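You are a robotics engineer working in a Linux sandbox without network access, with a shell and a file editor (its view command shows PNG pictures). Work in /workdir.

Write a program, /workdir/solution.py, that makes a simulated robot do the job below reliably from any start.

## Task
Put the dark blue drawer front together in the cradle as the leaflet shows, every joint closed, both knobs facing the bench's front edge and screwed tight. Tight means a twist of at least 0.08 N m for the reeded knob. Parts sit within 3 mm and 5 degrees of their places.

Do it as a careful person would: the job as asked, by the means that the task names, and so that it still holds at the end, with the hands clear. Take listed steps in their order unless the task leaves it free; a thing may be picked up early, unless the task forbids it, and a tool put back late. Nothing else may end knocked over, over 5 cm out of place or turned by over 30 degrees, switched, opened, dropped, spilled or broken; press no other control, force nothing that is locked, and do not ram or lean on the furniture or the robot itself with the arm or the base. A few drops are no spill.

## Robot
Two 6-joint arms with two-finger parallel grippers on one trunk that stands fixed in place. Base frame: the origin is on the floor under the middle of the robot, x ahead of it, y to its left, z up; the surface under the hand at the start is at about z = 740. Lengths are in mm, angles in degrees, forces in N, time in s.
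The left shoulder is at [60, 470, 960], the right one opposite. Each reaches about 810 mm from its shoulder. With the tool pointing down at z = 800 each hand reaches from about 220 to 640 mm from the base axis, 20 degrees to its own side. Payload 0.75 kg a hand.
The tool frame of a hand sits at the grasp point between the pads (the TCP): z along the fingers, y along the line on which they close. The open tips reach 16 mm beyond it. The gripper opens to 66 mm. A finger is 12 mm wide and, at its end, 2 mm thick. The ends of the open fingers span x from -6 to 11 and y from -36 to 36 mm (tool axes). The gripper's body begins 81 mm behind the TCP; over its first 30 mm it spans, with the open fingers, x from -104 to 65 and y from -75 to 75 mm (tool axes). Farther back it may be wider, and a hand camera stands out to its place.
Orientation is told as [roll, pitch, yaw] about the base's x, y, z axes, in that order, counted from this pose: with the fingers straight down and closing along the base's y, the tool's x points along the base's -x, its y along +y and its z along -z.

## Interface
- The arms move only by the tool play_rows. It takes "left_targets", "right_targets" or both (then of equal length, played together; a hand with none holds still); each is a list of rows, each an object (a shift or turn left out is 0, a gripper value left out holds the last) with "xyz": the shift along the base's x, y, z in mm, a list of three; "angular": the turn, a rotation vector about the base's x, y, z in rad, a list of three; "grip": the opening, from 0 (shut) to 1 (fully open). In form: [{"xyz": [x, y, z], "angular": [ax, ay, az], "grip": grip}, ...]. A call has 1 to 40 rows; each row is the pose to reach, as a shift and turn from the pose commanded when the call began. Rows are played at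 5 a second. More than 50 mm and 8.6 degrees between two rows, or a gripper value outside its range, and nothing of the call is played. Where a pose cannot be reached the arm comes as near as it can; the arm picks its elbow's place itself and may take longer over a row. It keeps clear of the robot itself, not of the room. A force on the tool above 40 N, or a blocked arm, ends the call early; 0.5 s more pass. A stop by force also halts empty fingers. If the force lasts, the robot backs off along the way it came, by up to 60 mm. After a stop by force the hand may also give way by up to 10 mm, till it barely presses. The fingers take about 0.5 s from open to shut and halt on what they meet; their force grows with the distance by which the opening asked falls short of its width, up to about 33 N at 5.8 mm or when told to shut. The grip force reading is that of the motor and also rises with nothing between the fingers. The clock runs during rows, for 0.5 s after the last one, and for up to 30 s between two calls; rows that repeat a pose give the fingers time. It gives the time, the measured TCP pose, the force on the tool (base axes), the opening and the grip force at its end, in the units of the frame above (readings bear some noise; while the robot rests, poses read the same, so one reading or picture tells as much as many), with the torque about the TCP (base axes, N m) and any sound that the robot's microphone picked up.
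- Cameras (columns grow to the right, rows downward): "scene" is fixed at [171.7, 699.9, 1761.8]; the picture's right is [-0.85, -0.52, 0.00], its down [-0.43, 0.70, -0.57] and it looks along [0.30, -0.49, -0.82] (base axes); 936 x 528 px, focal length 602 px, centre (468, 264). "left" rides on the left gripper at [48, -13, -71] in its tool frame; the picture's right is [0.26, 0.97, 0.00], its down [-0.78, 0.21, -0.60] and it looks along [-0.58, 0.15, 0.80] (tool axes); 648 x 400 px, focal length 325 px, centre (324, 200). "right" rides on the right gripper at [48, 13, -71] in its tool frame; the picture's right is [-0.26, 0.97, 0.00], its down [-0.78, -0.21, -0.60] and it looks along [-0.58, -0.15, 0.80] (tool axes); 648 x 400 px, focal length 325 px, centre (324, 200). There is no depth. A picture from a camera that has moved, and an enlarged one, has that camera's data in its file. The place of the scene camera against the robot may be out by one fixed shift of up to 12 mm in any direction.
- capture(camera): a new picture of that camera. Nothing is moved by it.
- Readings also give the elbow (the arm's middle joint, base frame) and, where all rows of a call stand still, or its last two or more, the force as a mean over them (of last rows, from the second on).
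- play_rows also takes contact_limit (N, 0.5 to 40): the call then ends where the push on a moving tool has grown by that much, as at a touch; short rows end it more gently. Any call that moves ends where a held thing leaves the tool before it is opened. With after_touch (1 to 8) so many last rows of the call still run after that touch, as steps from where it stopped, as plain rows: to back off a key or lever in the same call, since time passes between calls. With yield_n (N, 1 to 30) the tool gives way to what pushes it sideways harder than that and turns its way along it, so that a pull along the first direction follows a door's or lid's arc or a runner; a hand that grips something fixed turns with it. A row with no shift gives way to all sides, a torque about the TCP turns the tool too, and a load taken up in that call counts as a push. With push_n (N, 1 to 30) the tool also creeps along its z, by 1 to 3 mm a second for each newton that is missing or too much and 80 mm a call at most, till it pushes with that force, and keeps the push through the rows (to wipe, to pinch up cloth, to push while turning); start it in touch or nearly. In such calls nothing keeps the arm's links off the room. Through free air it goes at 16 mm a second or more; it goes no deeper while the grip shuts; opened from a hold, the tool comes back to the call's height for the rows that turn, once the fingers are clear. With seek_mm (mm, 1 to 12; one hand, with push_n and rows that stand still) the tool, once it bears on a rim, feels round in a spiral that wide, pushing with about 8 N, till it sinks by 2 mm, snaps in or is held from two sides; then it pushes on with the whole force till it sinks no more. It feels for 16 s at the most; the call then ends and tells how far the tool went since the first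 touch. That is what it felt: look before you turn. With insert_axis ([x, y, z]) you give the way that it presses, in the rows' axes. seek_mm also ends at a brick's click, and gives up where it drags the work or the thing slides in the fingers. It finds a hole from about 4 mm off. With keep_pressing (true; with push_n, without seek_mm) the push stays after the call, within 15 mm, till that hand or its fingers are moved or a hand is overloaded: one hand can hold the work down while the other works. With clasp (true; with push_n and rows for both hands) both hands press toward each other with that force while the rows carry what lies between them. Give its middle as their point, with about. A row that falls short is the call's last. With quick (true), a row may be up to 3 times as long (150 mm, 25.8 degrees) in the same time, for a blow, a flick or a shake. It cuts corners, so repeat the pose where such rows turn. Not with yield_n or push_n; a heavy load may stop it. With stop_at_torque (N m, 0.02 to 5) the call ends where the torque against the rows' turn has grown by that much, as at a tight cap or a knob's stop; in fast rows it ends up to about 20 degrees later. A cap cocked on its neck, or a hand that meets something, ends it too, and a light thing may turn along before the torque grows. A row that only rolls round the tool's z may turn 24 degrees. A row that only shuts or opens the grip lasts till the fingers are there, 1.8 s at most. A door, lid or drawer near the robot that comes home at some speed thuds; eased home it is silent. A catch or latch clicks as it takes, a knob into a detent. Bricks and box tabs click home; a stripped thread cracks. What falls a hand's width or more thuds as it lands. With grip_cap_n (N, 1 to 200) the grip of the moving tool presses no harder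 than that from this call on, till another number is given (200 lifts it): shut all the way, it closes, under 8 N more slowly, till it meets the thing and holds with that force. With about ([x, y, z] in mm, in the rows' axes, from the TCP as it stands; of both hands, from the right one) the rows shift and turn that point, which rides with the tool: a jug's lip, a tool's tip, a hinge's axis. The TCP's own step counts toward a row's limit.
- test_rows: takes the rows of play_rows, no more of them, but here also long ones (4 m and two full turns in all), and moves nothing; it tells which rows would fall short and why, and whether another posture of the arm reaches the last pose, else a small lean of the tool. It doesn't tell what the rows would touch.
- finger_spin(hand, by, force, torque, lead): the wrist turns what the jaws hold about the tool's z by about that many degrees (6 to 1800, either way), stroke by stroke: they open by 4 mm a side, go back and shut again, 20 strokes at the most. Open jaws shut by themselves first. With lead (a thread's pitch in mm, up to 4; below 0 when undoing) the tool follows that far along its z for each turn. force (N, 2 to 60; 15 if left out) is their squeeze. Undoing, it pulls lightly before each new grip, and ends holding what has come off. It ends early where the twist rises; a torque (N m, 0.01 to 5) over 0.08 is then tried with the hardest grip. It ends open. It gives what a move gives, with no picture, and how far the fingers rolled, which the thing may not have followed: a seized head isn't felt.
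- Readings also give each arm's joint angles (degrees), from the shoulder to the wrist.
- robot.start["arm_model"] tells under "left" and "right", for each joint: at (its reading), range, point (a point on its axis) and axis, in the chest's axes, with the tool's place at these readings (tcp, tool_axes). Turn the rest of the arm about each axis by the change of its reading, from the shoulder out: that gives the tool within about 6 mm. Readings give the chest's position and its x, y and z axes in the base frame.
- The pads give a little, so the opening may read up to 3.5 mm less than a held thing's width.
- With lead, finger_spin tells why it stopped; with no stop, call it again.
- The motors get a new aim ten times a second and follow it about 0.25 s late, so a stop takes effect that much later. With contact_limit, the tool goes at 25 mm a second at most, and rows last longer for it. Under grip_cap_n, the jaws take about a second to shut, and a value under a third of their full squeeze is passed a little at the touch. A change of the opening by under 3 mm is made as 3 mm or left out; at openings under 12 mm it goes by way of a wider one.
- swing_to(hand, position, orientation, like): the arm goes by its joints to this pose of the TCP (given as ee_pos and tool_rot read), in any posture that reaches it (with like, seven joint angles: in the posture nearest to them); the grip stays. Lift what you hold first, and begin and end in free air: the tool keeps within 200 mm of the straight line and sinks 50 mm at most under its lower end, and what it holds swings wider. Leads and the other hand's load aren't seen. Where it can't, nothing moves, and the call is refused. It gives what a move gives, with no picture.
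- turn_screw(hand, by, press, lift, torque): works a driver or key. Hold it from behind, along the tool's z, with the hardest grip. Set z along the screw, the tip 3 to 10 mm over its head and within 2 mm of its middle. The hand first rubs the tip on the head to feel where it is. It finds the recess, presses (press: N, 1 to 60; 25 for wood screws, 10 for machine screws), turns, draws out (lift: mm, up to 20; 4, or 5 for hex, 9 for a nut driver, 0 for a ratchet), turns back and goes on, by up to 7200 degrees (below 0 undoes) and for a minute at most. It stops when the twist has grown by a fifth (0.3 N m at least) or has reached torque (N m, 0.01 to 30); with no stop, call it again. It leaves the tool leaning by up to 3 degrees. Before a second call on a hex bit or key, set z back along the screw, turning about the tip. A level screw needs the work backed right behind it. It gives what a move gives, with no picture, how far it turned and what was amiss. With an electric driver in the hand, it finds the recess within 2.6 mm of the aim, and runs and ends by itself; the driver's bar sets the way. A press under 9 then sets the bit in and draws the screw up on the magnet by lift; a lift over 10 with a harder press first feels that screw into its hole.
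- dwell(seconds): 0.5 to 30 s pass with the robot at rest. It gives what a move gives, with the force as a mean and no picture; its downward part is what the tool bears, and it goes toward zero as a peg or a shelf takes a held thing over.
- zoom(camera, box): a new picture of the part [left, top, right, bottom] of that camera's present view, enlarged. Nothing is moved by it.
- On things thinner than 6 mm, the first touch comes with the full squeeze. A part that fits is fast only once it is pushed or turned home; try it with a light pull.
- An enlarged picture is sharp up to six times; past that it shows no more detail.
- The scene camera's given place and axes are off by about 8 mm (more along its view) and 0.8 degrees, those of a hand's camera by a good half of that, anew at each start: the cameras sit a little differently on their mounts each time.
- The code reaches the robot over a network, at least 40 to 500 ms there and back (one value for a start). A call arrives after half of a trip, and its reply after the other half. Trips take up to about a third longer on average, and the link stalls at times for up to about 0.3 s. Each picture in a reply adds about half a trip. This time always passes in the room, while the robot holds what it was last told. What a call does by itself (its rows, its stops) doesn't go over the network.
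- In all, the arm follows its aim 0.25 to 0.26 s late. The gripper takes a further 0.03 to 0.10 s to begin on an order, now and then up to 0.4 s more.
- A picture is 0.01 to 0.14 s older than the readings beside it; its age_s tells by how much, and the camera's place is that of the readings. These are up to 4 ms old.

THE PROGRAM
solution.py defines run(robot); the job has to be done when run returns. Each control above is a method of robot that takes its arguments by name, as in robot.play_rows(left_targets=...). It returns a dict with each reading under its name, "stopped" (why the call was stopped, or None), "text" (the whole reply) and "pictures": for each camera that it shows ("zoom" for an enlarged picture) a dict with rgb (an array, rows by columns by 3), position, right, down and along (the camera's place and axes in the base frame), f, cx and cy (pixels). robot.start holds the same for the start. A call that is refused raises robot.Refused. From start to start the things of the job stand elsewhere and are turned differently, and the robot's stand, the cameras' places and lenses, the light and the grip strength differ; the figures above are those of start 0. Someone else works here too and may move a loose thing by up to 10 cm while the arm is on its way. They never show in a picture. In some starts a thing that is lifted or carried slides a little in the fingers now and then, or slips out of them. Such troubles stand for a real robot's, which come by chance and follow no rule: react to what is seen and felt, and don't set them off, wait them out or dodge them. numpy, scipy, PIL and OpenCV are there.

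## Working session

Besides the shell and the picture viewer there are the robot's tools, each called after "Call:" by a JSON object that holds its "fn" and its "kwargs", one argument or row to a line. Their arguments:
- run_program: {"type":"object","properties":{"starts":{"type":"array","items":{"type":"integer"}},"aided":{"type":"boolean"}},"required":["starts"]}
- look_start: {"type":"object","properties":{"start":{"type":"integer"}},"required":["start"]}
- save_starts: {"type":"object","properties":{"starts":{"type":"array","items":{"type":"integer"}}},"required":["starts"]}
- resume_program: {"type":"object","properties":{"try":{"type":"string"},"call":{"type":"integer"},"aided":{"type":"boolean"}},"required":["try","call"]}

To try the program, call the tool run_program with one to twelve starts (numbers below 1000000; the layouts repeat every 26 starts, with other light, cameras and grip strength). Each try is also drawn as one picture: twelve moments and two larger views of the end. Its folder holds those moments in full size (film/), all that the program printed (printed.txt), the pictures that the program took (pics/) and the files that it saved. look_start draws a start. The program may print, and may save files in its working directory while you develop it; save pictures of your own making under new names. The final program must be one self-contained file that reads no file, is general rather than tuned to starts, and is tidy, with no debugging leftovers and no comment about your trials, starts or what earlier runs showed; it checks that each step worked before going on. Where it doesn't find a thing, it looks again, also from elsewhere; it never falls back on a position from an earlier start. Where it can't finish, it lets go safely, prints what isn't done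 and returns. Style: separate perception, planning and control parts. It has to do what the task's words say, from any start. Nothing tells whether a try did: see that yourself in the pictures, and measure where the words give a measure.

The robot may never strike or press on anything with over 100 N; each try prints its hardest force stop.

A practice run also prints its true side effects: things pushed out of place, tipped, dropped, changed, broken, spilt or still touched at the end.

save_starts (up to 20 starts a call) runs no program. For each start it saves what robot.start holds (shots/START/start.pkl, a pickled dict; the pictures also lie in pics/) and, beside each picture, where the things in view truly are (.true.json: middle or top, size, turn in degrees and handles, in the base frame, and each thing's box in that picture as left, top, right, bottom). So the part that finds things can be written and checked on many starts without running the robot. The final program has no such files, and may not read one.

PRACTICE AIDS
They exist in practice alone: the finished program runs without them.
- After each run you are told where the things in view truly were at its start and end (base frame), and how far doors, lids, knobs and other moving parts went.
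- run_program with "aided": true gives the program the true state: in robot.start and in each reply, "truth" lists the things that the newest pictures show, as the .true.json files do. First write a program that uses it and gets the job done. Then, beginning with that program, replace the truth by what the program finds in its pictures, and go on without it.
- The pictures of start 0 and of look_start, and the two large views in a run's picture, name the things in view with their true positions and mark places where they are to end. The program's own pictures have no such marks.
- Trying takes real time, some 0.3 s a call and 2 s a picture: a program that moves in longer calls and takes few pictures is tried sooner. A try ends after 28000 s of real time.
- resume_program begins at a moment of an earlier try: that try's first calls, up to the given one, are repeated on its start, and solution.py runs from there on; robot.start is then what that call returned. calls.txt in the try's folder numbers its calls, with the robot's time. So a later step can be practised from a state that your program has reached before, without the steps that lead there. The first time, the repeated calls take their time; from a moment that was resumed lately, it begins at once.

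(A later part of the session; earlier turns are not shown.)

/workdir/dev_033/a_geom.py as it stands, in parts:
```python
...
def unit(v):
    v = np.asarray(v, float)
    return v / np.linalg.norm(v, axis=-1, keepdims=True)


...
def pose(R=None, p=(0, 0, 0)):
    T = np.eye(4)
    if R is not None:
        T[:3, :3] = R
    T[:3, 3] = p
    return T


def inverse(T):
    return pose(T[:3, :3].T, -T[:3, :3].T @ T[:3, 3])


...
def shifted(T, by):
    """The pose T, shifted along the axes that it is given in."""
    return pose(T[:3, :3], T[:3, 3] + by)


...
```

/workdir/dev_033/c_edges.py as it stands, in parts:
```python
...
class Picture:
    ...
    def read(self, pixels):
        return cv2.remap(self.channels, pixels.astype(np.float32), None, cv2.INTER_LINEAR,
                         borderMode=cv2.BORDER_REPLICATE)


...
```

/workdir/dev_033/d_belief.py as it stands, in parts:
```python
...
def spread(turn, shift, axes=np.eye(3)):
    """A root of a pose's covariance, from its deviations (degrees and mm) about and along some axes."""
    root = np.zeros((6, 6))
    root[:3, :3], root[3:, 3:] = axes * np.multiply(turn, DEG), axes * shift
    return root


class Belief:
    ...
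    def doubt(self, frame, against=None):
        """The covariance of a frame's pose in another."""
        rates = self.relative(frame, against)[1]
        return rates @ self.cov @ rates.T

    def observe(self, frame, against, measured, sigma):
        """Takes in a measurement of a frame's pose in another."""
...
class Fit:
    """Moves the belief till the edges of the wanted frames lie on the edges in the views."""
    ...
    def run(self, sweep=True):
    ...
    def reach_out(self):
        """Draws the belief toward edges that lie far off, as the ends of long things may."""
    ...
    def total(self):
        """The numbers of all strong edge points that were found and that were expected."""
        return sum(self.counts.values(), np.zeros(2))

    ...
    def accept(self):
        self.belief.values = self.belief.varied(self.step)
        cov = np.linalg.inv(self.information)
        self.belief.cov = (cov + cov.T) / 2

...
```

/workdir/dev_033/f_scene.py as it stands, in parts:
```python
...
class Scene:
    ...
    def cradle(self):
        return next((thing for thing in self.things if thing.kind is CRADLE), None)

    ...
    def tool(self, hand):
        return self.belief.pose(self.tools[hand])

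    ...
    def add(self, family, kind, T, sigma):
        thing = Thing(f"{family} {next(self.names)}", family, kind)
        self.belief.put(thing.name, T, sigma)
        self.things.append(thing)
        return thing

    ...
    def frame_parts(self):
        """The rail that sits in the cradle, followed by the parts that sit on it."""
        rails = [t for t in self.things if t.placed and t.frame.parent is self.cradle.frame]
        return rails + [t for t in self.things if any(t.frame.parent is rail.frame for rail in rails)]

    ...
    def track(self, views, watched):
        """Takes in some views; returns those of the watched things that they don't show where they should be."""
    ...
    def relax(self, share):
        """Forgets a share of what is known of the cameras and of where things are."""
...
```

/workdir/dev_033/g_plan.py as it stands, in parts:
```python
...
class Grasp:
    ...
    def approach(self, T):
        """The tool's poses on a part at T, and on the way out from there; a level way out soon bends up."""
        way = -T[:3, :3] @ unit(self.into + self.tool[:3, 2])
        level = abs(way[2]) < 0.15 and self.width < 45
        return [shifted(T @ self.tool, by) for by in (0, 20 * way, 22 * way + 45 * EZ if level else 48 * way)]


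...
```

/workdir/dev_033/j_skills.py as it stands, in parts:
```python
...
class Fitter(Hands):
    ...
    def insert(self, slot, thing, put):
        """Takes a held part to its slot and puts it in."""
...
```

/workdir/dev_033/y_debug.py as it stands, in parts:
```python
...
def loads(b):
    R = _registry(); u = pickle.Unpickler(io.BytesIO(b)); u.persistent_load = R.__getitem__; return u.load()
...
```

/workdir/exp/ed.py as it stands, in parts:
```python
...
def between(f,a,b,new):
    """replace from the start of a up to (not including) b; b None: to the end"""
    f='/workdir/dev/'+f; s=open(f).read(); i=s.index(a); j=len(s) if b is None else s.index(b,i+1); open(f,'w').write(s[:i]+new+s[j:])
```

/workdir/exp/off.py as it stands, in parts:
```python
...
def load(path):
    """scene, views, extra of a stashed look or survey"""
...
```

View /tmp/m.png

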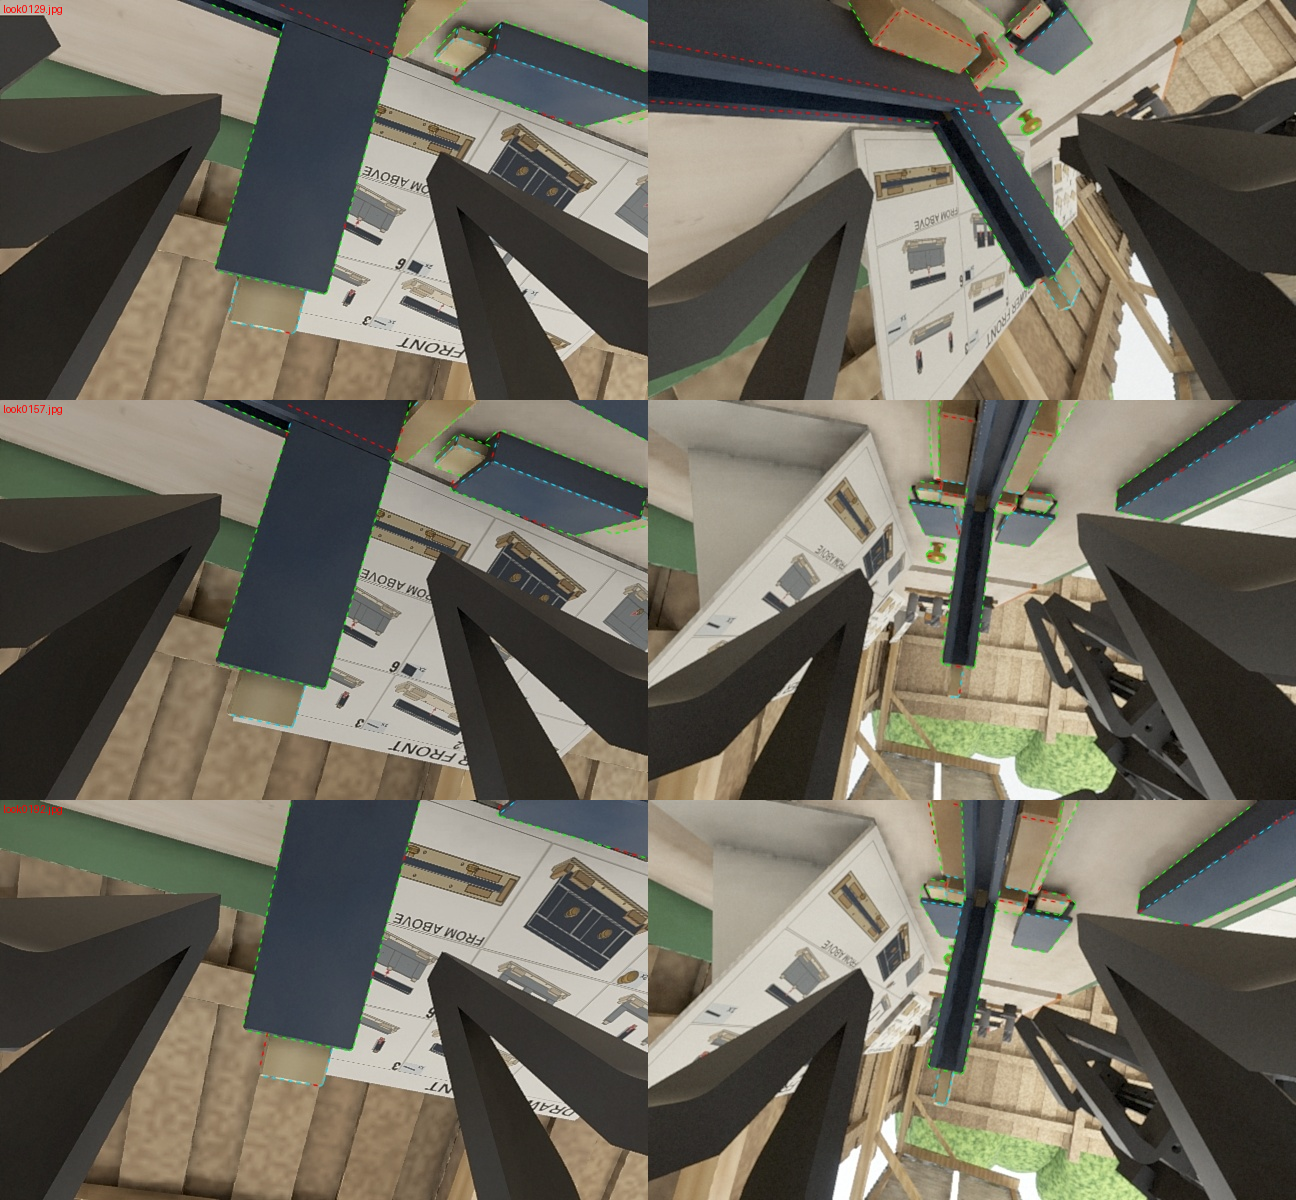

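```bash
cd /workdir && cat dev/d_belief.py && grep -h SETBACK runs/02[6-9]*/log.txt runs/03*/log.txt | sed 's/^\[[0-9 ]*\] //' | cut -c1-150 | sort | uniq -c | sort -rn | head -50
```

```text
# ======================================================================================
# Perception: the joint estimate of all poses and of the robot's own errors
# ======================================================================================


def as_root(sigma):
    """A root of a covariance, from standard deviations or as it is given."""
    return np.diag(sigma) if np.ndim(sigma) == 1 else sigma


def spread(turn, shift, axes=np.eye(3)):
    """A root of a pose's covariance, from its deviations (degrees and mm) about and along some axes."""
    root = np.zeros((6, 6))
    root[:3, :3], root[3:, 3:] = axes * np.multiply(turn, DEG), axes * shift
    return root


class Belief:
    """Named values (poses or vectors) with one covariance. A pose varies by a turn and shift in its own axes."""

    def __init__(self):
        self.values, self.slots, self.cov = {}, {}, np.zeros((0, 0))

    def put(self, name, value, sigma):
        """Sets a value that owes nothing to the others."""
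        self.drop(name)
        root = as_root(sigma)
        n, size = len(self.cov), len(root)
        self.values[name], self.slots[name] = value, slice(n, n + size)
        self.cov = np.pad(self.cov, (0, size))
        self.cov[n:, n:] = root @ root.T

    def drop(self, name):
        if name in self.slots:
            gone = self.slots.pop(name)
            size = gone.stop - gone.start
            del self.values[name]
            self.cov = np.delete(np.delete(self.cov, gone, 0), gone, 1)
            self.slots = {key: slice(s.start - size, s.stop - size) if s.start > gone.start else s
                          for key, s in self.slots.items()}

    def loosen(self, name, sigma):
        root = as_root(sigma)
        self.cov[self.slots[name], self.slots[name]] += root @ root.T

    def loosen_together(self, changes):
        """Adds one doubt that changes several named values at once."""
        column = np.zeros(len(self.cov))
        for name, change in changes.items():
            column[self.slots[name]] = change
        self.cov = self.cov + np.outer(column, column)

    def turn(self, name, by):
        """Gives a pose other axes of its own."""
        slot, change = self.slots[name], twists(inverse(by))
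        self.values[name] = self.values[name] @ by
        self.cov[slot, :] = change @ self.cov[slot, :]
        self.cov[:, slot] = self.cov[:, slot] @ change.T

    def fade(self, name, keep, sigma):
        """Keeps only a share of what is known of a vector that is otherwise as uncertain as sigma."""
        slot = self.slots[name]
        self.values[name] = keep * self.values[name]
        self.cov[slot, :] *= keep[:, None]
        self.cov[:, slot] *= keep
        self.loosen(name, sigma * np.sqrt(1 - keep ** 2))

    def varied(self, step):
        values = {}
        for name, value in self.values.items():
            part = step[self.slots[name]]
            values[name] = value + part if value.ndim == 1 else value @ pose(rotation(part[:3]), part[3:])
        return values

    def state(self):
        return dict(self.values), dict(self.slots), self.cov.copy()

    def restore(self, state):
        self.values, self.slots, self.cov = dict(state[0]), dict(state[1]), state[2].copy()

    def locate(self, frame, values=None, known=None):
        """A frame's pose, and its twist for a change of each of the belief's numbers."""
        known = {} if known is None else known
        if frame not in known:
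            if frame is None:
                known[frame] = np.eye(4), np.zeros((6, len(self.cov)))
            else:
                values = values or self.values
                known[frame] = frame.place(values, self.slots, *self.locate(frame.parent, values, known))
        return known[frame]

    def pose(self, frame):
        return self.locate(frame)[0]

    def relative(self, frame, against):
        """A frame's pose in another, and the rates of its turn about and shift along its own axes."""
        (T, J), (base, base_rates) = self.locate(frame), self.locate(against)
        return inverse(base) @ T, np.linalg.solve(twists(T), J - base_rates)

    def doubt(self, frame, against=None):
        """The covariance of a frame's pose in another."""
        rates = self.relative(frame, against)[1]
        return rates @ self.cov @ rates.T

    def observe(self, frame, against, measured, sigma):
        """Takes in a measurement of a frame's pose in another."""
        T, rates = self.relative(frame, against)
        error = inverse(T) @ measured
        gain = self.cov @ rates.T @ np.linalg.inv(rates @ self.cov @ rates.T + as_root(sigma) @ as_root(sigma).T)
        self.values = self.varied(gain @ np.r_[rotation_vector(error[:3, :3]), error[:3, 3]])
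        self.cov = self.cov - gain @ rates @ self.cov
        self.cov = (self.cov + self.cov.T) / 2


class Frame:
    """A frame that stands in its parent (None: the base) at a pose of the belief."""

    def __init__(self, name, parent=None):
        self.name, self.parent = name, parent

    def place(self, values, slots, T, J):
        T, J = T @ values[self.name], J.copy()
        J[:, slots[self.name]] += twists(T)
        return T, J


class Fixed:
    """A frame at a known pose in its parent."""

    def __init__(self, T, parent=None):
        self.T, self.parent = T, parent

    def place(self, values, slots, T, J):
        return T @ self.T, J


class ToolFrame:
    """The true tool frame of an arm at some joint readings.

    The arm's errors are offsets and give of the joints and a shift of the shoulder; `play` names
    the small errors of the joints that change with every move.
    """

    ERRORS = np.r_[np.array([0.9, 0.5, 0.5, 2.6, 0.8, 1.4]) * DEG, np.array([0.05, 0.12, 0.5, 0.4]) * DEG, 3, 3, 3]
    PLAY = np.array([0.06, 0.06, 0.08, 0.14, 0.08, 0.14]) * DEG
    parent = None

    def __init__(self, hand, play, q, torques):
        self.hand, self.play, self.q, self.torques = hand, play, q, torques

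    def slack(self, values, torques):
        """How far the joints truly are from their readings."""
        errors = values[self.hand]
        return errors[:6] + np.r_[0, errors[6:10], 0] * torques + values[self.play]

    def place(self, values, slots, T, J):
        posture = Posture(self.hand, self.q + self.slack(values, self.torques))
        rates, J = posture.twists(), J.copy()
        J[:, slots[self.hand]] = np.c_[rates, (rates * self.torques)[:, 1:5], np.eye(6)[:, 3:]]
        J[:, slots[self.play]] = rates
        return shifted(posture.tool, values[self.hand][10:]), J


class View:
    """A picture with its camera's frame and the (frame, shape) pairs of all that may show in it."""

    def __init__(self, picture, camera, bodies):
        self.picture, self.camera, self.bodies = picture, camera, bodies

    def with_bodies(self, bodies):
        return View(self.picture, self.camera, self.bodies + bodies)


class Fit:
    """Moves the belief till the edges of the wanted frames lie on the edges in the views."""

    INDEPENDENT_POINTS = 30

    def __init__(self, belief, views, wanted, spacing=9):
        self.belief, self.views, self.wanted, self.spacing = belief, views, wanted, spacing
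        self.prior = np.linalg.inv(belief.cov)
        self.root = np.linalg.cholesky(belief.cov)
        self.step = np.zeros(len(belief.cov))
        self.information = self.prior
        self.counts = {frame: np.zeros(2) for frame in wanted}

    def run(self, sweep=True):
        self._sample()
        if sweep and self._sweep([[0, 1, 2]], 50):
            self._sample()
            self._sweep([[k] for k in range(6)], 97)
            self._sample()
        for reach, tolerances in ((8, (4.0, 2.5, 1.5)), (4, (1.2, 0.8, 0.7))):
            if reach == 4:
                self._sample()
            for edges in self.edges:
                edges.search(reach, self.spacing)
            for tolerance in tolerances:
                self._descend(tolerance)
        return self

    def reach_out(self):
        """Draws the belief toward edges that lie far off, as the ends of long things may."""
        for tolerances in ((16, 12), (8, 6)):
            self._sample()
            for edges in self.edges:
                edges.search(tolerances[0] + 6, self.spacing)
            for tolerance in tolerances:
                self._descend(tolerance)
        return self

    def total(self):
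        """The numbers of all strong edge points that were found and that were expected."""
        return sum(self.counts.values(), np.zeros(2))

    def support(self, frame):
        """The share of a frame's expected strong edge points that were found in place, and their number."""
        found, expected = self.counts[frame]
        return found / max(expected, 1), expected

    def surprise(self):
        """The square of how far the fit has moved the belief, in standard deviations."""
        return self.step @ self.prior @ self.step

    def accept(self):
        self.belief.values = self.belief.varied(self.step)
        cov = np.linalg.inv(self.information)
        self.belief.cov = (cov + cov.T) / 2

    def _placed(self):
        values, known = self.belief.varied(self.step), {}
        return lambda frame: self.belief.locate(frame, values, known)

    def _sample(self):
        locate = self._placed()
        self.seen, self.edges = [], []
        for view in self.views:
            wanted = [b for b, (frame, _) in enumerate(view.bodies) if frame in self.wanted]
            placed = [(locate(frame)[0], shape) for frame, shape in view.bodies]
            edges = Edges(view.picture, locate(view.camera)[0], placed, wanted, self.spacing)
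            if len(edges.body):
                self.seen.append(view)
                self.edges.append(edges)

    def _linearise(self, view, edges, locate):
        numbers = np.unique(edges.body)
        camera, camera_rate = locate(view.camera)
        shift, rates = edges.linearise(camera, {b: locate(view.bodies[b][0])[0] for b in numbers})
        return shift, rates, {b: locate(view.bodies[b][0])[1] - camera_rate for b in numbers}

    def _sweep(self, groups, percentile):
        """Tries a grid along each group of the belief's most telling doubts; False if they are too small for that.

        A grid is fine enough for the given percentile of the points.
        """
        locate, movers = self._placed(), []
        for view, edges in zip(self.seen, self.edges):
            _, rates, relative = self._linearise(view, edges, locate)
            mover = np.zeros((len(rates), 2, len(self.step)))
            for b, J in relative.items():
                mover[edges.body == b] = rates[edges.body == b] @ (J @ self.root)
            movers.append(mover)
        if sum(map(len, movers)) < 6:
            return False
        across = np.vstack([np.einsum("nc,nck->nk", e.normal, m) for e, m in zip(self.edges, movers)])
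        modes = np.linalg.svd(across, full_matrices=False)[2][:6]
        moves = np.abs(across @ modes.T)
        sizes = np.maximum(np.percentile(moves, percentile, axis=0), np.sqrt((moves ** 2).mean(0))) + 1e-6
        if sizes.max() < 2:
            return False
        start, best = modes @ np.linalg.solve(self.root, self.step), np.zeros(6)
        for group in groups:
            pitch = max(1.5, (np.prod(np.maximum(6 * sizes[group], 2)) / 2500) ** (1 / len(group)))
            ticks = [np.arange(-int(3 * s / pitch), int(3 * s / pitch) + 1) * pitch / s if k in group else [best[k]]
                     for k, s in enumerate(sizes)]
            grid = np.array(list(itertools.product(*ticks)))
            grid = grid[(grid[:, group] ** 2).sum(1) < 10]
            score = sum(edges.agreement(np.einsum("nck,gk->ngc", mover @ modes.T, grid), 0.8 + pitch * 0.8)
                        for edges, mover in zip(self.edges, movers))
            best = grid[np.argmax(score / len(across) - 0.002 * ((grid + start) ** 2).sum(1))]
        self.step = self.step + self.root @ (best @ modes)
        return True

    def _descend(self, tolerance):
        locate = self._placed()
        information, pull = self.prior.copy(), -self.prior @ self.step
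        self.counts = {frame: np.zeros(2) for frame in self.wanted}
        for view, edges in zip(self.seen, self.edges):
            shift, rates, relative = self._linearise(view, edges, locate)
            rows = np.einsum("nc,nck->nk", edges.normal, rates)
            noise = np.hypot(0.4, edges.blur * edges.picture.f / edges.depth)
            ways, trust = edges.misfit(shift, np.hypot(tolerance, 2 * noise))
            weight = trust / noise ** 2
            for b, J in relative.items():
                own = edges.body == b
                weighted = rows[own].T * weight[own] * min(1, self.INDEPENDENT_POINTS / own.sum())
                information += J.T @ (weighted @ rows[own]) @ J
                pull += J.T @ (weighted @ ways[own])
                self.counts[view.bodies[b][0]] += (trust[own & edges.sure] > 0.2).sum(), (own & edges.sure).sum()
        self.information = information
        self.step = self.step + np.linalg.solve(information, pull)

     10 SETBACK Setback('not found: upright') ['take_stock', 'survey']
     10 SETBACK Lost("the knob isn't where it should be") ['fill', 'pick', 'close_on', 'find', 'expect']
      9 SETBACK Setback("the left knob doesn't get tight") ['tighten', 'screw']
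      8 SETBACK Lost("the upright isn't where it should be") ['fill', 'pick', 'close_on', 'find', 'expect']
      5 SETBACK Setback('there is no way for the right arm') ['fill', 'deliver', 'pass_on', 'travel']
      5 SETBACK Setback('there is no way for the left arm') ['fill', 'deliver', 'pass_on', 'travel']
      5 SETBACK Setback('not found: panel') ['take_stock', 'survey']
      4 SETBACK Setback('no part for the muntin can be taken') ['fill']
      4 SETBACK Lost("the upright isn't where it should be") ['fill', 'pick', 'glide', 'follow']
      4 SETBACK Lost("the rail isn't where it should be") ['fill', 'pick', 'glide', 'follow']
      4 SETBACK Lost("the panel isn't where it should be") ['fill', 'pick', 'glide', 'follow']
      3 SETBACK Setback('there is no room to lay the panel down') ['deliver', 'move_aside']
      3 SETBACK Lost("the upright isn't where it should be") ['fill', 'deliver', 'insert', 'travel', 'follow']
      3 SETBACK Lost("the rail isn't where it should be") ['check_front', 'inspect', 'expect']
      3 SETBACK Lost("the panel isn't where it should be") ['deliver', 'pass_on', 'find', 'expect']
      2 SETBACK Setback('the panel is turned otherwise than it seemed to be') ['fill', 'deliver', 'insert', 'fit', 'enter', 'find', 'expect']
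      2 SETBACK Setback('the panel is turned otherwise than it seemed to be') ['fill', 'clear_away', 'pick', 'close_on', 'find', 'expect']
      2 SETBACK Setback('the arm was stopped: out of reach') ['tighten', 'travel', 'follow']
      2 SETBACK Setback('no part for the left knob can be taken') ['fill']
      2 SETBACK Setback("the right knob doesn't get tight") ['tighten', 'screw']
      2 SETBACK Setback("the right arm can't reach") ['tighten', 'release', 'open_and_leave', 'glide', 'line']
      2 SETBACK Setback("the muntin isn't home") ['fill', 'deliver', 'insert', 'fit', 'check_home']
      2 SETBACK Setback("the left stile isn't home") ['reseat', 'fit', 'check_home']
      2 SETBACK Setback("the left stile isn't home") ['fill', 'deliver', 'insert', 'fit', 'check_home']
      2 SETBACK Lost("the upright isn't where it should be") ['take_stock', 'identify', 'expect']
      2 SETBACK Lost("the upright isn't where it should be") ['fill', 'deliver', 'insert', 'fit', 'find', 'expect']
      2 SETBACK Lost("the rail isn't where it should be") ['take_stock', 'identify', 'expect']
      2 SETBACK Lost("the panel isn't where it should be") ['fill', 'deliver', 'pass_on', 'close_on']
      1 SETBACK Setback('there is no way for the left arm') ['deliver', 'pass_on', 'travel']
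      1 SETBACK Setback('there is no room to lay the panel down') []
      1 SETBACK Setback('the panel is turned otherwise than it seemed to be') ['deliver', 'insert', 'fit', 'enter', 'find', 'expect']
      1 SETBACK Setback('the panel is turned otherwise than it seemed to be') ['deliver', 'insert', 'find', 'expect']
      1 SETBACK Setback('the arm was stopped: stopped in row 31 (left hand): the force on the tool passed its limit at 40 N (t ['deliver', 'move_aside', 'lay_
      1 SETBACK Setback('the arm was stopped: stopped in row 1 (left hand): the force on the tool passed its limit at 40 N (th ['tighten', 'screw', 'glide', '
      1 SETBACK Setback("the top rail won't go in") ['deliver', 'insert', 'fit', 'enter']
      1 SETBACK Setback("the top rail isn't home") ['reseat', 'fit', 'check_home']
      1 SETBACK Setback("the top rail isn't home") ['fill', 'deliver', 'insert', 'fit', 'check_home']
      1 SETBACK Setback("the right stile isn't home") ['reseat', 'fit', 'check_home']
      1 SETBACK Setback("the right stile isn't home") ['deliver', 'insert', 'fit', 'check_home']
      1 SETBACK Setback("the left stile won't go in") ['fill', 'deliver', 'insert', 'fit', 'enter']
      1 SETBACK Setback("the left arm can't reach") ['fill', 'deliver', 'insert', 'fit', 'glide', 'line']
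      1 SETBACK Setback("the hand doesn't get to the rail") ['tighten', 'steady', 'close_on']
      1 SETBACK Setback("the bottom rail isn't home") ['fill', 'deliver', 'insert', 'fit', 'check_home']
      1 SETBACK Lost("the upright isn't where it should be") ['fill', 'deliver', 'pass_on', 'travel', 'follow']
      1 SETBACK Lost("the upright isn't where it should be") ['fill', 'deliver', 'insert', 'fit', 'draw_back', 'glide', 'follow']
      1 SETBACK Lost("the upright isn't where it should be") ['fill', 'clear_away', 'pick', 'close_on', 'find', 'expect']
      1 SETBACK Lost("the panel isn't where it should be") ['fill', 'pick', 'find', 'expect']
      1 SETBACK Lost("the panel isn't where it should be") ['fill', 'pick', 'close_on', 'find', 'expect']
      1 SETBACK Lost("the panel isn't where it should be") ['fill', 'deliver', 'pass_on', 'close_on', 'find', 'expect']
      1 SETBACK Lost("the panel isn't where it should be") ['fill', 'deliver', 'insert', 'travel', 'follow']
```

```bash
cd /workdir && cat dev/c_edges.py; cat exp/l4.py; df -h /workdir | tail -1; du -sh runs
```

```text
# ======================================================================================
# Perception: pictures, and the edges that a model should show in them
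# ======================================================================================


class Picture:
    """A picture as brightness, warmth (red less blue) and green, in units of the bench's brightness."""

    def __init__(self, raw, balance=None):
        rgb = raw["rgb"].astype(np.float32)
        sparse = rgb[::4, ::4].reshape(-1, 3)
        level = sparse.mean(1)
        if balance is None:
            light = sparse[(level >= np.percentile(level, 75)) & (sparse.max(1) < 252)]
            balance = np.median(light / light.mean(1, keepdims=True), axis=0) if len(light) else np.ones(3)
        self.balance = balance
        mix = np.array([[1 / 3, 1 / 3, 1 / 3], [1, 0, -1], [-0.5, 1, -0.5]]) / balance
        mix /= max(np.percentile(level, 90), 110)
        self.channels = cv2.GaussianBlur(cv2.transform(rgb, mix.astype(np.float32)), (0, 0), 0.7)
        self.f, self.centre = raw["f"], np.array([raw["cx"], raw["cy"]]) - 0.5
        self.size = np.array(rgb.shape[1::-1])

    def pixels(self, camera, points):
        """Where points appear for a camera pose, and their depths."""
        local = (np.asarray(points) - camera[:3, 3]) @ camera[:3, :3]
        return self.f * local[..., :2] / np.maximum(local[..., 2:], 1e-3) + self.centre, local[..., 2]

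    def rays(self, camera, pixels):
        """The lines of sight through pixels, scaled to a depth of 1."""
        flat = (pixels - self.centre) / self.f
        return np.concatenate([flat, np.ones_like(flat[..., :1])], axis=-1) @ camera[:3, :3].T

    def shows(self, pixels, margin=0):
        return np.all((pixels >= margin) & (pixels <= self.size - 1 - margin), axis=-1)

    def read(self, pixels):
        return cv2.remap(self.channels, pixels.astype(np.float32), None, cv2.INTER_LINEAR,
                         borderMode=cv2.BORDER_REPLICATE)


def first_hits(eye, rays, placed):
    """For rays from the eye: the depth, body number, solid number and material of what each meets first."""
    depth = np.full(len(rays), np.inf)
    body, part, material = np.full((3, len(rays)), -1)
    directions = unit(rays)
    for b, (T, shape) in enumerate(placed):
        origin = (eye - T[:3, 3]) @ T[:3, :3]
        local = None
        for k, solid in enumerate(shape.solids):
            to_centre = T[:3, :3] @ (solid.centre - origin)
            beyond = to_centre @ to_centre - solid.radius ** 2
            near = np.flatnonzero(directions @ to_centre > (np.sqrt(beyond) if beyond > 0 else -np.inf))
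            if not len(near):
                continue
            if local is None:
                local = rays @ T[:3, :3]
            slope = solid.planes[:, :3] @ local[near].T
            slope[slope == 0] = 1e-12
            t = -(solid.planes[:, :3] @ origin + solid.planes[:, 3])[:, None] / slope
            enter = np.where(slope < 0, t, -np.inf).max(0)
            hit = (enter < np.where(slope > 0, t, np.inf).min(0)) & (enter > 0) & (enter < depth[near])
            near = near[hit]
            depth[near], body[near], part[near], material[near] = enter[hit], b, k, solid.material
    return depth, body, part, material


class Edges:
    """Points on the visible edges of some bodies in one picture, and what the picture shows across them."""

    CANDIDATES = 3

    def __init__(self, picture, camera, placed, wanted, spacing):
        self.picture = picture
        rows = np.vstack([np.zeros((0, 12))] + [self._sample(camera, *placed[b], b, spacing) for b in wanted])
        self.local, points, tangents = rows[:, 0:3], rows[:, 3:6], rows[:, 6:9]
        self.body, solid, crease = rows[:, 9].astype(int), rows[:, 10].astype(int), rows[:, 11] > 0
        self.pixels, self.depth = picture.pixels(camera, points)
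        along = unit(picture.pixels(camera, points + 0.1 * tangents)[0] - self.pixels)
        self.normal = np.c_[along[:, 1], -along[:, 0]]
        keep = self._classify(camera, placed, points, solid, crease)
        for name in ("local", "body", "pixels", "depth", "normal", "weights", "blur", "firm", "sure"):
            setattr(self, name, getattr(self, name)[keep])

    def _sample(self, camera, T, shape, number, spacing):
        """Rows of local point, point, tangent, body, solid and crease flag, evenly spaced in the picture."""
        picture = self.picture
        relative = inverse(camera) @ T
        sight = unit(inverse(relative)[:3, 3] - (shape.starts + shape.ends) / 2)
        a, b = (sight * shape.normal_a).sum(1), (sight * shape.normal_b).sum(1)
        shown = np.where((a > b)[:, None], shape.normal_a, shape.normal_b)
        grazing = (np.maximum(a, b) < 0.17) & (np.maximum(a, b) > 0.03)
        mirroring = (np.abs(shown).max(1) > 0.999) & grazing & shape.glossy
        chosen = np.flatnonzero(np.where(shape.is_crease, np.minimum(a, b) > 0.08, (a * b < 0) & ~mirroring))
        flip = np.sign((cross(shape.normal_a + shape.normal_b, shape.ends - shape.starts) * -sight).sum(1))[chosen]
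        start, end = shape.starts[chosen], shape.ends[chosen]
        p, q = apply(relative, start), apply(relative, end)
        low, high = -picture.centre / picture.f, (picture.size - 1 - picture.centre) / picture.f
        walls = np.array([[1, 0, -low[0]], [0, 1, -low[1]], [-1, 0, high[0]], [0, -1, high[1]]])
        dp, dq = p @ walls.T, q @ walls.T
        crossing = dp / np.where(dp == dq, 1e-12, dp - dq)
        t0, t1 = np.where(dp < 0, crossing, 0).max(1), np.where(dq < 0, crossing, 1).min(1)
        inside = (t0 < t1) & ~((dp < 0) & (dq < 0)).any(1)
        p, q = p + t0[:, None] * (q - p), p + t1[:, None] * (q - p)
        zp, zq = np.maximum(p[:, 2], 1e-3), np.maximum(q[:, 2], 1e-3)
        length = picture.f * np.linalg.norm(p[:, :2] / zp[:, None] - q[:, :2] / zq[:, None], axis=1)
        count = np.where(inside, length / spacing + (chosen * 0.618) % 1, 0).astype(int)
        edge = np.repeat(np.arange(len(count)), count)
        s = (np.arange(len(edge)) - np.repeat(np.cumsum(count) - count, count) + 0.5) / count[edge]
        s = s * zp[edge] / (s * zp[edge] + (1 - s) * zq[edge])
        span = (end - start)[edge]
        local = start[edge] + (t0[edge] + s * (t1 - t0)[edge])[:, None] * span
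        tangents = unit(span) @ T[:3, :3].T * np.where(flip[edge] < 0, -1, 1)[:, None]
        return np.c_[local, apply(T, local), tangents, np.full(len(edge), number),
                     shape.owner[chosen][edge], shape.is_crease[chosen][edge]]

    def _classify(self, camera, placed, points, solid, crease):
        """Finds what lies on both sides of each point, and from that the change of colour to expect."""
        n = len(points)
        side = np.vstack([self.pixels - 1.5 * self.normal, self.pixels + 3.0 * self.normal])
        depth, body, part, material = first_hits(camera[:3, 3], self.picture.rays(camera, side), placed)
        own = (body == np.tile(self.body, 2)) & (part == np.tile(solid, 2))
        inner, outer, behind = material[:n], material[n:], depth[n:] - self.depth
        slack = 2 + 8 * self.depth / self.picture.f
        keep = own[:n] & self.picture.shows(self.pixels, 3) & np.where(crease, own[n:], behind > -slack)
        keep &= crease | (inner != outer) | (behind > 5)
        self.weights = CONTRAST[inner, outer]
        self.firm = self.weights.any(1) | (crease & (inner == BRASS))
        keep &= self.firm | np.isin(inner, (PAINT, WOOD))
        self.blur = np.where(self.firm, np.where(inner == BRASS, 0.15, 0.08), np.where(crease, 0.5, 0.3))
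        self.blur[(behind < slack) & ~crease] = 0.4
        dim = (outer == ROBOT) | ((outer == WOOD) & (behind < 45)) | ((inner == ROBOT) & (outer == PAINT))
        self.sure = self.firm & ~dim
        return keep

    def strength(self, change, level):
        """How well changes of colour about some levels (a row of each for each point) agree with those expected."""
        light = level[..., :1] + 0.08
        change = change / light
        change[..., 1:] -= change[..., :1] * level[..., 1:] / light
        expected = np.einsum("nkc,nc->nk", change, self.weights)
        return np.where(self.weights.any(1)[:, None], expected, np.hypot(0.6 * change[..., 0], change[..., 1]))

    def agreement(self, shifts, width):
        """How well all points together lie on edges of some width, for each column of their shifts."""
        places, half = self.pixels[:, None] + shifts, self.normal[:, None] * width
        outer, inner = self.picture.read(places + half), self.picture.read(places - half)
        strength = self.strength(outer - inner, (outer + inner) / 2)
        return np.clip(strength, 0, np.where(self.firm, 0.3, 0.1)[:, None]).sum(0)

    def search(self, reach, spacing):
        """Finds the clearest few edges within reach (pixels) along each point's normal."""
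        steps = np.arange(-reach - 4, reach + 5)
        line = self.pixels[:, None] + steps[:, None] * self.normal[:, None]
        along = (self.normal[:, ::-1] * (1, -1))[:, None] * min(spacing / 4, 2.0)
        profile = sum(self.picture.read(line + k * along) for k in (-1, 0, 1)) / 3
        response = self.strength(profile[:, 4:-2] - profile[:, 2:-4], (profile[:, 6:] + profile[:, :-6]) / 2)
        before, here, after = response[:, :-2], response[:, 1:-1], response[:, 2:]
        peak = (here >= before) & (here > after) & (here > 0.04) & self.picture.shows(line[:, 4:-4], 1)
        score = np.where(peak, here, 0)
        best = np.argsort(-score, axis=1)[:, :self.CANDIDATES]
        fraction = 0.5 * (after - before) / np.maximum(2 * here - before - after, 1e-6)
        self.offsets = np.take_along_axis(steps[4:-4] + np.clip(fraction, -0.5, 0.5), best, 1)
        score = np.take_along_axis(score, best, 1)
        self.scores = np.minimum(score / 0.14, 1) * score / np.maximum(score[:, :1], 1e-6)

    def linearise(self, camera, poses):
        """Each point's shift in the picture since it was sampled, and the twist rates of both its coordinates."""
        points = np.zeros_like(self.local)
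        for b in np.unique(self.body):
            points[self.body == b] = apply(poses[b], self.local[self.body == b])
        pixels, depth = self.picture.pixels(camera, points)
        flat = (pixels - self.picture.centre) / self.picture.f
        rate = (camera[:3, :2].T - flat[:, :, None] * camera[:3, 2]) * (self.picture.f / depth)[:, None, None]
        return pixels - self.pixels, np.concatenate([cross(points[:, None], rate), rate], axis=-1)

    def misfit(self, shift, tolerance):
        """The way from each point to its likeliest edge, in pixels, and how far that edge is trusted."""
        ways = self.offsets - (shift * self.normal).sum(1)[:, None]
        trust = self.scores / (1 + (ways / tolerance[:, None]) ** 2) ** 2
        best = trust.argmax(1)[:, None]
        return np.take_along_axis(ways, best, 1)[:, 0], np.take_along_axis(trust, best, 1)[:, 0]

"""first looks at a stile or muntin joint: support and the mouth's place with the loose and the tight lean prior"""
import sys; sys.path.insert(0,'/workdir/exp')
from off import *
import re
def lean(S): return np.degrees(np.arcsin(S.belief.values[S.frame_parts()[0].name][0,2]))
for d in sorted(sum((glob.glob(f'/workdir/runs/{p}') for p in sys.argv[1:]),[])):
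    want=False; prev=None
    for l in open(d+'/log.txt'):
        if re.search(r'INSERT (\w+ stile|muntin)',l): want=True
        m=re.match(r'\[(\d+) \d+\]     lift',l)
        if want and m:
            want=False; f=d+'/look%04d.pkl'%int(m[1]); out=[]
            for tight in (0,1):
                S,V,W=load(f)
                if tight: S.sway(False)
                S.track(V,W); fit=S.fit(V,S.things,False); r=S.frame_parts()[0]
                y=apply(inverse(S.pose(r)),S.pose(W[0])[:3,3])[1]
                mouth=apply(inverse(S.pose(W[0]))@S.pose(r),(0,y,22.5)); x=S.belief.values[r.name][0,3]
                out.append('lean %5.1f x %4.1f mouth %5.1f %s rail %s'%(lean(S),x,mouth[0],fit.total(),fit.counts[r.frame]))
            print(f[14:-4],' | '.join(out),flush=True)
/dev/vda        252G   27G   55G  34% /
25G	runs
```

```bash
cd /workdir && cat > exp/w1.py <<'E'
"""does a relaxed refit give a better lock than the plain one?"""
import sys; sys.path.insert(0,'/workdir/exp')
from off import *
d,a,b=sys.argv[1].split(':')
for f in sorted(glob.glob(f'/workdir/runs/{d}/look*.pkl')):
    n=int(f[-8:-4])
    if not int(a)<=n<=int(b): continue
    out=[]
    for mode in (0,1,2,3):
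        S,V,W=load(f); S.track(V,W)
        if mode==1: S.relax(0.3); fit=S.fit(V,S.things); fit.accept()
        if mode==2: S.relax(0.3); fit=S.fit(V,S.things,False); fit=Fit(S.belief,fit.views,fit.wanted).reach_out().run(False); fit.accept()
        r=S.frame_parts()[0]
        if mode==3:
            S.relax(0.3); w=W[0]; T=inverse(S.pose(r))@S.pose(w); T[2,3]=72.5
            S.belief.observe(w.frame,r.frame,T,spread(100,(100,100,0.2))); fit=S.fit(V,S.things); fit.accept()
        fit=S.fit(V,S.things,False)
        T=inverse(S.pose(r))@S.pose(W[0])
        out.append('%s z %.1f railz %.1f'%(fit.total(),T[2,3]-72.5,S.belief.values[r.name][2,3]-34.5))
    print(n,' | '.join(out),flush=True)
E
python3 exp/w1.py 033_start202:30:192
```

```text
Traceback (most recent call last):
  File "/workdir/exp/w1.py", line 13, in <module>
    r=S.frame_parts()[0]
      ~~~~~~~~~~~~~~~^^^
IndexError: list index out of range
```

```bash
cd /workdir && python3 exp/w1.py 033_start202:93:192; sed -n '/^\[26 /,/^\[61/p' runs/033_start202/log.txt | cut -c1-150 | tail -22
```

```text
95 [284. 303.] z 30.7 railz -1.6 | [292. 306.] z 31.6 railz -1.6 | [282. 303.] z 28.4 railz -1.5 | [223. 293.] z 1.6 railz -1.6
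99 [281. 300.] z 20.5 railz -1.6 | [289. 300.] z 21.3 railz -1.6 | [267. 285.] z 17.8 railz -1.5 | [181. 275.] z 0.8 railz -1.6
103 [257. 297.] z 23.6 railz -1.6 | [286. 297.] z 24.8 railz -1.6 | [284. 300.] z 21.2 railz -1.5 | [202. 291.] z 0.9 railz -1.6
107 [260. 287.] z 12.2 railz -1.6 | [275. 288.] z 13.3 railz -1.6 | [271. 285.] z 10.0 railz -1.5 | [234. 291.] z 0.4 railz -1.6
110 [280. 304.] z 14.5 railz -1.6 | [287. 305.] z 15.7 railz -1.6 | [272. 303.] z 11.7 railz -1.6 | [241. 313.] z 0.2 railz -1.6
113 [274. 297.] z 7.1 railz -1.6 | [277. 299.] z 8.3 railz -1.6 | [252. 298.] z 5.0 railz -1.6 | [262. 297.] z 0.2 railz -1.6
118 [289. 314.] z 3.1 railz -1.6 | [294. 314.] z 4.2 railz -1.6 | [261. 314.] z 4.6 railz -1.6 | [290. 314.] z 0.2 railz -1.6
121 [308. 329.] z 3.6 railz -1.6 | [312. 330.] z 4.1 railz -1.6 | [270. 331.] z 2.5 railz -1.6 | [296. 328.] z 0.2 railz -1.6
124 [302. 340.] z -1.3 railz -1.7 | [307. 339.] z -0.3 railz -1.7 | [285. 341.] z -1.9 railz -1.7 | [308. 341.] z -0.0 railz -1.7
129 [245. 294.] z 3.3 railz -1.7 | [270. 295.] z 3.2 railz -1.7 | [271. 295.] z 3.2 railz -1.7 | [266. 291.] z 2.3 railz -1.7
134 [227. 242.] z 3.0 railz -1.7 | [230. 244.] z 2.8 railz -1.7 | [229. 243.] z 2.8 railz -1.7 | [230. 243.] z 1.7 railz -1.7
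137 [232. 247.] z 2.8 railz -1.7 | [237. 247.] z 2.7 railz -1.8 | [236. 247.] z 2.7 railz -1.8 | [236. 247.] z 1.6 railz -1.7
141 [262. 310.] z 2.8 railz -1.8 | [280. 309.] z 2.9 railz -1.8 | [281. 311.] z 3.2 railz -1.8 | [269. 307.] z 0.1 railz -1.8
145 [269. 350.] z 2.9 railz -1.8 | [288. 351.] z 3.8 railz -1.8 | [294. 352.] z 6.7 railz -1.8 | [283. 350.] z 0.2 railz -1.8
149 [314. 362.] z 3.2 railz -1.8 | [301. 365.] z 3.0 railz -1.8 | [300. 365.] z 6.1 railz -1.8 | [287. 362.] z 0.2 railz -1.8
152 [323. 388.] z 3.2 railz -1.8 | [324. 386.] z 3.0 railz -1.8 | [324. 385.] z 3.0 railz -1.8 | [318. 380.] z 0.6 railz -1.8
157 [290. 306.] z 2.9 railz -1.7 | [292. 305.] z 3.0 railz -1.8 | [293. 306.] z 3.0 railz -1.8 | [293. 309.] z 2.1 railz -1.7
177 [221. 234.] z 2.2 railz -1.6 | [221. 231.] z 2.1 railz -1.6 | [222. 231.] z 2.1 railz -1.6 | [223. 234.] z 1.1 railz -1.5
180 [230. 244.] z 2.0 railz -1.6 | [229. 238.] z 1.9 railz -1.6 | [229. 238.] z 1.9 railz -1.6 | [230. 239.] z 1.1 railz -1.5
184 [239. 275.] z 1.6 railz -1.6 | [244. 276.] z 4.9 railz -1.6 | [243. 278.] z 5.6 railz -1.6 | [246. 277.] z 0.1 railz -1.6
187 [266. 302.] z 1.6 railz -1.6 | [267. 302.] z 4.8 railz -1.6 | [268. 300.] z 3.9 railz -1.6 | [264. 302.] z 0.2 railz -1.6
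192 [215. 236.] z 1.9 railz -1.5 | [220. 232.] z 1.9 railz -1.5 | [221. 232.] z 1.9 railz -1.5 | [220. 232.] z 1.2 railz -1.5
[40 71]     lift 25.7..26.2 aside 0.8 [-0.2  0.3 25.9] rot [ 0.1 -0.   0.2] lean -0.0 F [-7.  6. -4.]
[42 71]     look rail 43 d0.4/0.1 211/217 69/85 71/87   
[42 71]     lift 26.2..26.9 aside 1.4 [ 0.3  0.7 26.6] rot [0.1 0.  0.3] lean -0.0 F [-7.  6. -4.]
[45 74]     settle [0.1 0.7 1.1] [ 0.8 -0.9  2.3] [ 0.1 -0.8  1.4] [ 0.6 -0.1  1.1] F [ 1. -2. -2.]
[45 74]     lift 26.4..26.9 aside 0.7 [ 0.6 -0.2 26.6] rot [-0.1  0.  -0. ] lean -0.0 F [ 1. -2. -2.]
[47 74]     look rail 43 d0.5/0.2 206/217 69/88 69/72   
[47 74]     lift 25.4..25.8 aside 0.6 [ 0.4 -0.1 25.6] rot [-0.1 -0.1 -0. ] lean -0.0 F [ 1. -2. -2.]
[47 74]   STEP bottom rail 22 [0. 0. 0.]
[48 76]     lift 18.2..18.5 aside 0.9 [ 0.4  0.6 18.4] rot [ 0.  -0.2  0.1] lean -0.0 F [-12.  13.   0.]
[48 76]     lift 18.2..18.5 aside 0.9 [ 0.4  0.6 18.4] rot [ 0.  -0.2  0.1] lean -0.0 F [-12.  13.   0.]
[50 76]     look rail 43 d0.2/0.2 201/217 61/62   
[50 76]     lift 17.6..19.0 aside 0.9 [ 0.3  0.7 18.3] rot [ 0.2 -0.2  0. ] lean -0.0 F [-12.  13.   0.]
[50 76]   PUSH bottom rail 5
[50 76]     lift 17.6..19.0 aside 0.9 [ 0.3  0.7 18.3] rot [ 0.2 -0.2  0. ] lean -0.0 F [-12.  13.   0.]
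[51 78]     lift 4.8..5.4 aside 1.4 [ 0.6 -1.   5.1] rot [-0.1 -0.3 -0.1] lean -0.0 F [-1.  1.  2.]
[52 79]     lift -1.0..1.1 aside 1.5 [0.5 0.7 0. ] rot [ 0.3 -0.3 -0.2] lean -0.0 F [ 5. -6.  9.]
[52 79]     lift -1.0..1.1 aside 1.5 [0.5 0.7 0. ] rot [ 0.3 -0.3 -0.2] lean -0.0 F [ 5. -6.  9.]
[54 79]     look rail 43 d0.5/0.2 197/203 30/31   
[54 79]     lift -1.3..0.6 aside 1.0 [ 0.3  0.5 -0.4] rot [ 0.3 -0.4 -0.1] lean -0.0 F [ 5. -6.  9.]
[60 84]     look rail 43 d1.7/1.0 236/258 57/57   
[60 84]     lift -2.3..-1.1 aside 0.6 [-0.1  0.2 -1.7] rot [-0.1  1.  -0. ] lean -0.0 F 
[61 86] checkpoint
```

```bash
cd /workdir && cat > exp/w2.py <<'E'
"""heights of placed parts on their bases in the last saved states"""
import sys; sys.path.insert(0,'/workdir/exp')
from off import *
for d in sorted(sum((glob.glob(f'/workdir/runs/{p}') for p in sys.argv[1:]),[])):
    done=set()
    for f in sorted(glob.glob(d+'/state*.pkl')):
        job=loads(open(f,'rb').read()); S=job.scene
        n=sum(s.fast for s in job.slots)
        if n in (1,4,7) and n not in done:
            done.add(n)
            print(d[14:] if n==1 else '','|',' '.join('%4.1f'%(S.belief.values[s.thing.name][2,3]-s.offset[2,3]) for s in job.slots[:7] if s.thing),end=' ')
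            if n==1: print('sz %.2f'%np.sqrt(S.belief.doubt(job.slots[0].thing.frame,S.cradle.frame)[5,5]),end='')
    print()
E
python3 exp/w2.py '032*' '033*'
```

```text
032_start156 | -0.2 sz 0.11 | -0.1  0.4  0.1  0.3  | -0.1  0.4 -0.0  0.4 -0.6 -1.0  0.5 
032_start158 | -1.0 sz 0.21 | -0.0 -0.2  0.0  0.3  | -0.0  0.1  0.1  0.2 -1.1 -0.9 -0.7 
032_start161 |  0.2 sz 0.18 | -0.1 -0.0  0.3  0.2  | -0.1  0.2  0.5  0.5 -0.9 -0.4 -0.3 
032_start162 | -0.7 sz 0.22 | -0.8  0.5 -0.5  0.1  | -0.7  0.5 -0.4  0.4 -0.5 -0.8  0.2 
032_start164 | -0.2 sz 0.11 | -0.1 -0.3 -0.3 -0.3  | -0.1 -0.3 -0.2 -0.2 -1.7 -1.5 -1.1 
032_start166 | -0.5 sz 0.11 | -0.0 -0.3 -0.8  0.6  | -0.0  0.0 -0.3 -0.1 -1.1 -1.3 -0.2 
032_start169 | -0.6 sz 0.10 | -0.5 -0.2  0.4 -0.4  | -0.4  0.0  0.6  0.3 -0.2 -0.7 -0.2 
032_start171 | -0.0 sz 0.15 |  0.0 -0.2 -0.1  0.2  | -0.0  0.2  0.0  0.7 -0.7  0.0  0.5 
032_start173 | -0.1 sz 0.29 | -0.4 -0.0  0.3  0.1  | -0.2  0.0  0.2 -0.0 -1.2 -1.2 -0.3 
032_start174 | -0.3 sz 0.11 | -0.3 -0.0  0.4  0.2  | -0.3  0.1  0.6  0.3 -1.0 -0.6  0.1 
032_start176 | -0.8 sz 0.13 | -0.3  0.3  0.0  0.6  | -0.3  0.4  0.2  0.4 -1.1 -0.8  0.6 
032_start179 |  0.0 sz 0.11
033_start183 | -0.1 sz 0.25 | -0.2  0.1 -0.0 -0.0  | -0.2  0.3  0.5  0.3 -1.4 -0.6 -0.0 
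033_start185 | -0.6 sz 0.34 | -0.2  0.1  0.1  0.1  | -0.2  0.2  0.2  0.4 -0.7 -0.5 -0.8 
033_start188 | -0.3 sz 0.12 | -0.2  0.7  0.1 -0.1  | -0.1  0.5  0.1  0.1 -0.6 -1.0 -0.2 
033_start191 | -1.0 sz 0.13 | -0.5 -0.6  0.2  0.4  | -0.4 -0.4  0.4  0.5 -1.4 -0.8 -0.1 
033_start193 | -0.5 sz 0.24 | -0.4 -0.0  0.2  0.4  | -0.3  0.0  0.3  0.5 -1.0 -0.0  0.1 
033_start195 |  0.2 sz 0.16 |  0.2  0.0 -0.0  1.2  |  0.2  0.2 -0.0  1.9 -0.9 -1.2 -1.6 
033_start199 | -0.6 sz 0.11 | -0.5  0.5  0.1  0.8 
033_start200 | -0.4 sz 0.10 | -0.3 -0.5  0.4  0.1  | -0.3  0.2  0.4  0.5 -1.0 -1.0 -0.5 
033_start202 | -1.5 sz 0.15 | -1.2  1.8 -0.5  0.6  | -1.1  1.7 -0.2  0.8  0.1 -0.9  0.4 
033_start203 | -1.4 sz 0.36 | -0.6  0.3 -0.3  0.2  | -0.6  0.2 -0.2  0.3 -0.4 -1.3 -0.0 
033_start205 | -0.2 sz 0.11 | -0.2  0.3 -0.1  0.4  | -0.2  0.6  0.3  0.5 -0.4 -0.5 -0.3 
033_start206 | -0.4 sz 0.13 | -0.3 -0.2  0.4  0.6  | -0.2 -0.3  0.4  0.8  0.5 -0.5 -0.3 
```

```bash
cd /workdir && cat > /tmp/e.py <<'E'
import sys; sys.path.insert(0,'/workdir/exp')
from ed import *
# straight way in for hand-overs
between('g_plan.py','    def approach(self, T):','        return [shifted(T @ self.tool, by)','''    def approach(self, T):
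        """The tool's poses on a part at T, and on the way out from there.

        A level way out from a stud or knob that points level soon bends up, along the panel's face.
        """
        way = -T[:3, :3] @ unit(self.into + self.tool[:3, 2])
        level = abs(way[2]) < 0.15 and abs(T[2, 0]) < 0.15 and self.width < 45 and abs(self.into[0]) > 0.5
''')
E
cat exp/ed.py; python3 /tmp/e.py; grep -n -A9 "def approach" dev/g_plan.py
```

```text
def sub(f,a,b,n=1):
    f='/workdir/dev/'+f; s=open(f).read(); assert a in s,(f,a); open(f,'w').write(s.replace(a,b,n))
def between(f,a,b,new):
    """replace from the start of a up to (not including) b; b None: to the end"""
    f='/workdir/dev/'+f; s=open(f).read(); i=s.index(a); j=len(s) if b is None else s.index(b,i+1); open(f,'w').write(s[:i]+new+s[j:])
285:    def approach(self, T):
286-        """The tool's poses on a part at T, and on the way out from there.
287-
288-        A level way out from a stud or knob that points level soon bends up, along the panel's face.
289-        """
290-        way = -T[:3, :3] @ unit(self.into + self.tool[:3, 2])
291-        level = abs(way[2]) < 0.15 and abs(T[2, 0]) < 0.15 and self.width < 45 and abs(self.into[0]) > 0.5
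292-        return [shifted(T @ self.tool, by) for by in (0, 20 * way, 22 * way + 45 * EZ if level else 48 * way)]
293-
294-
```

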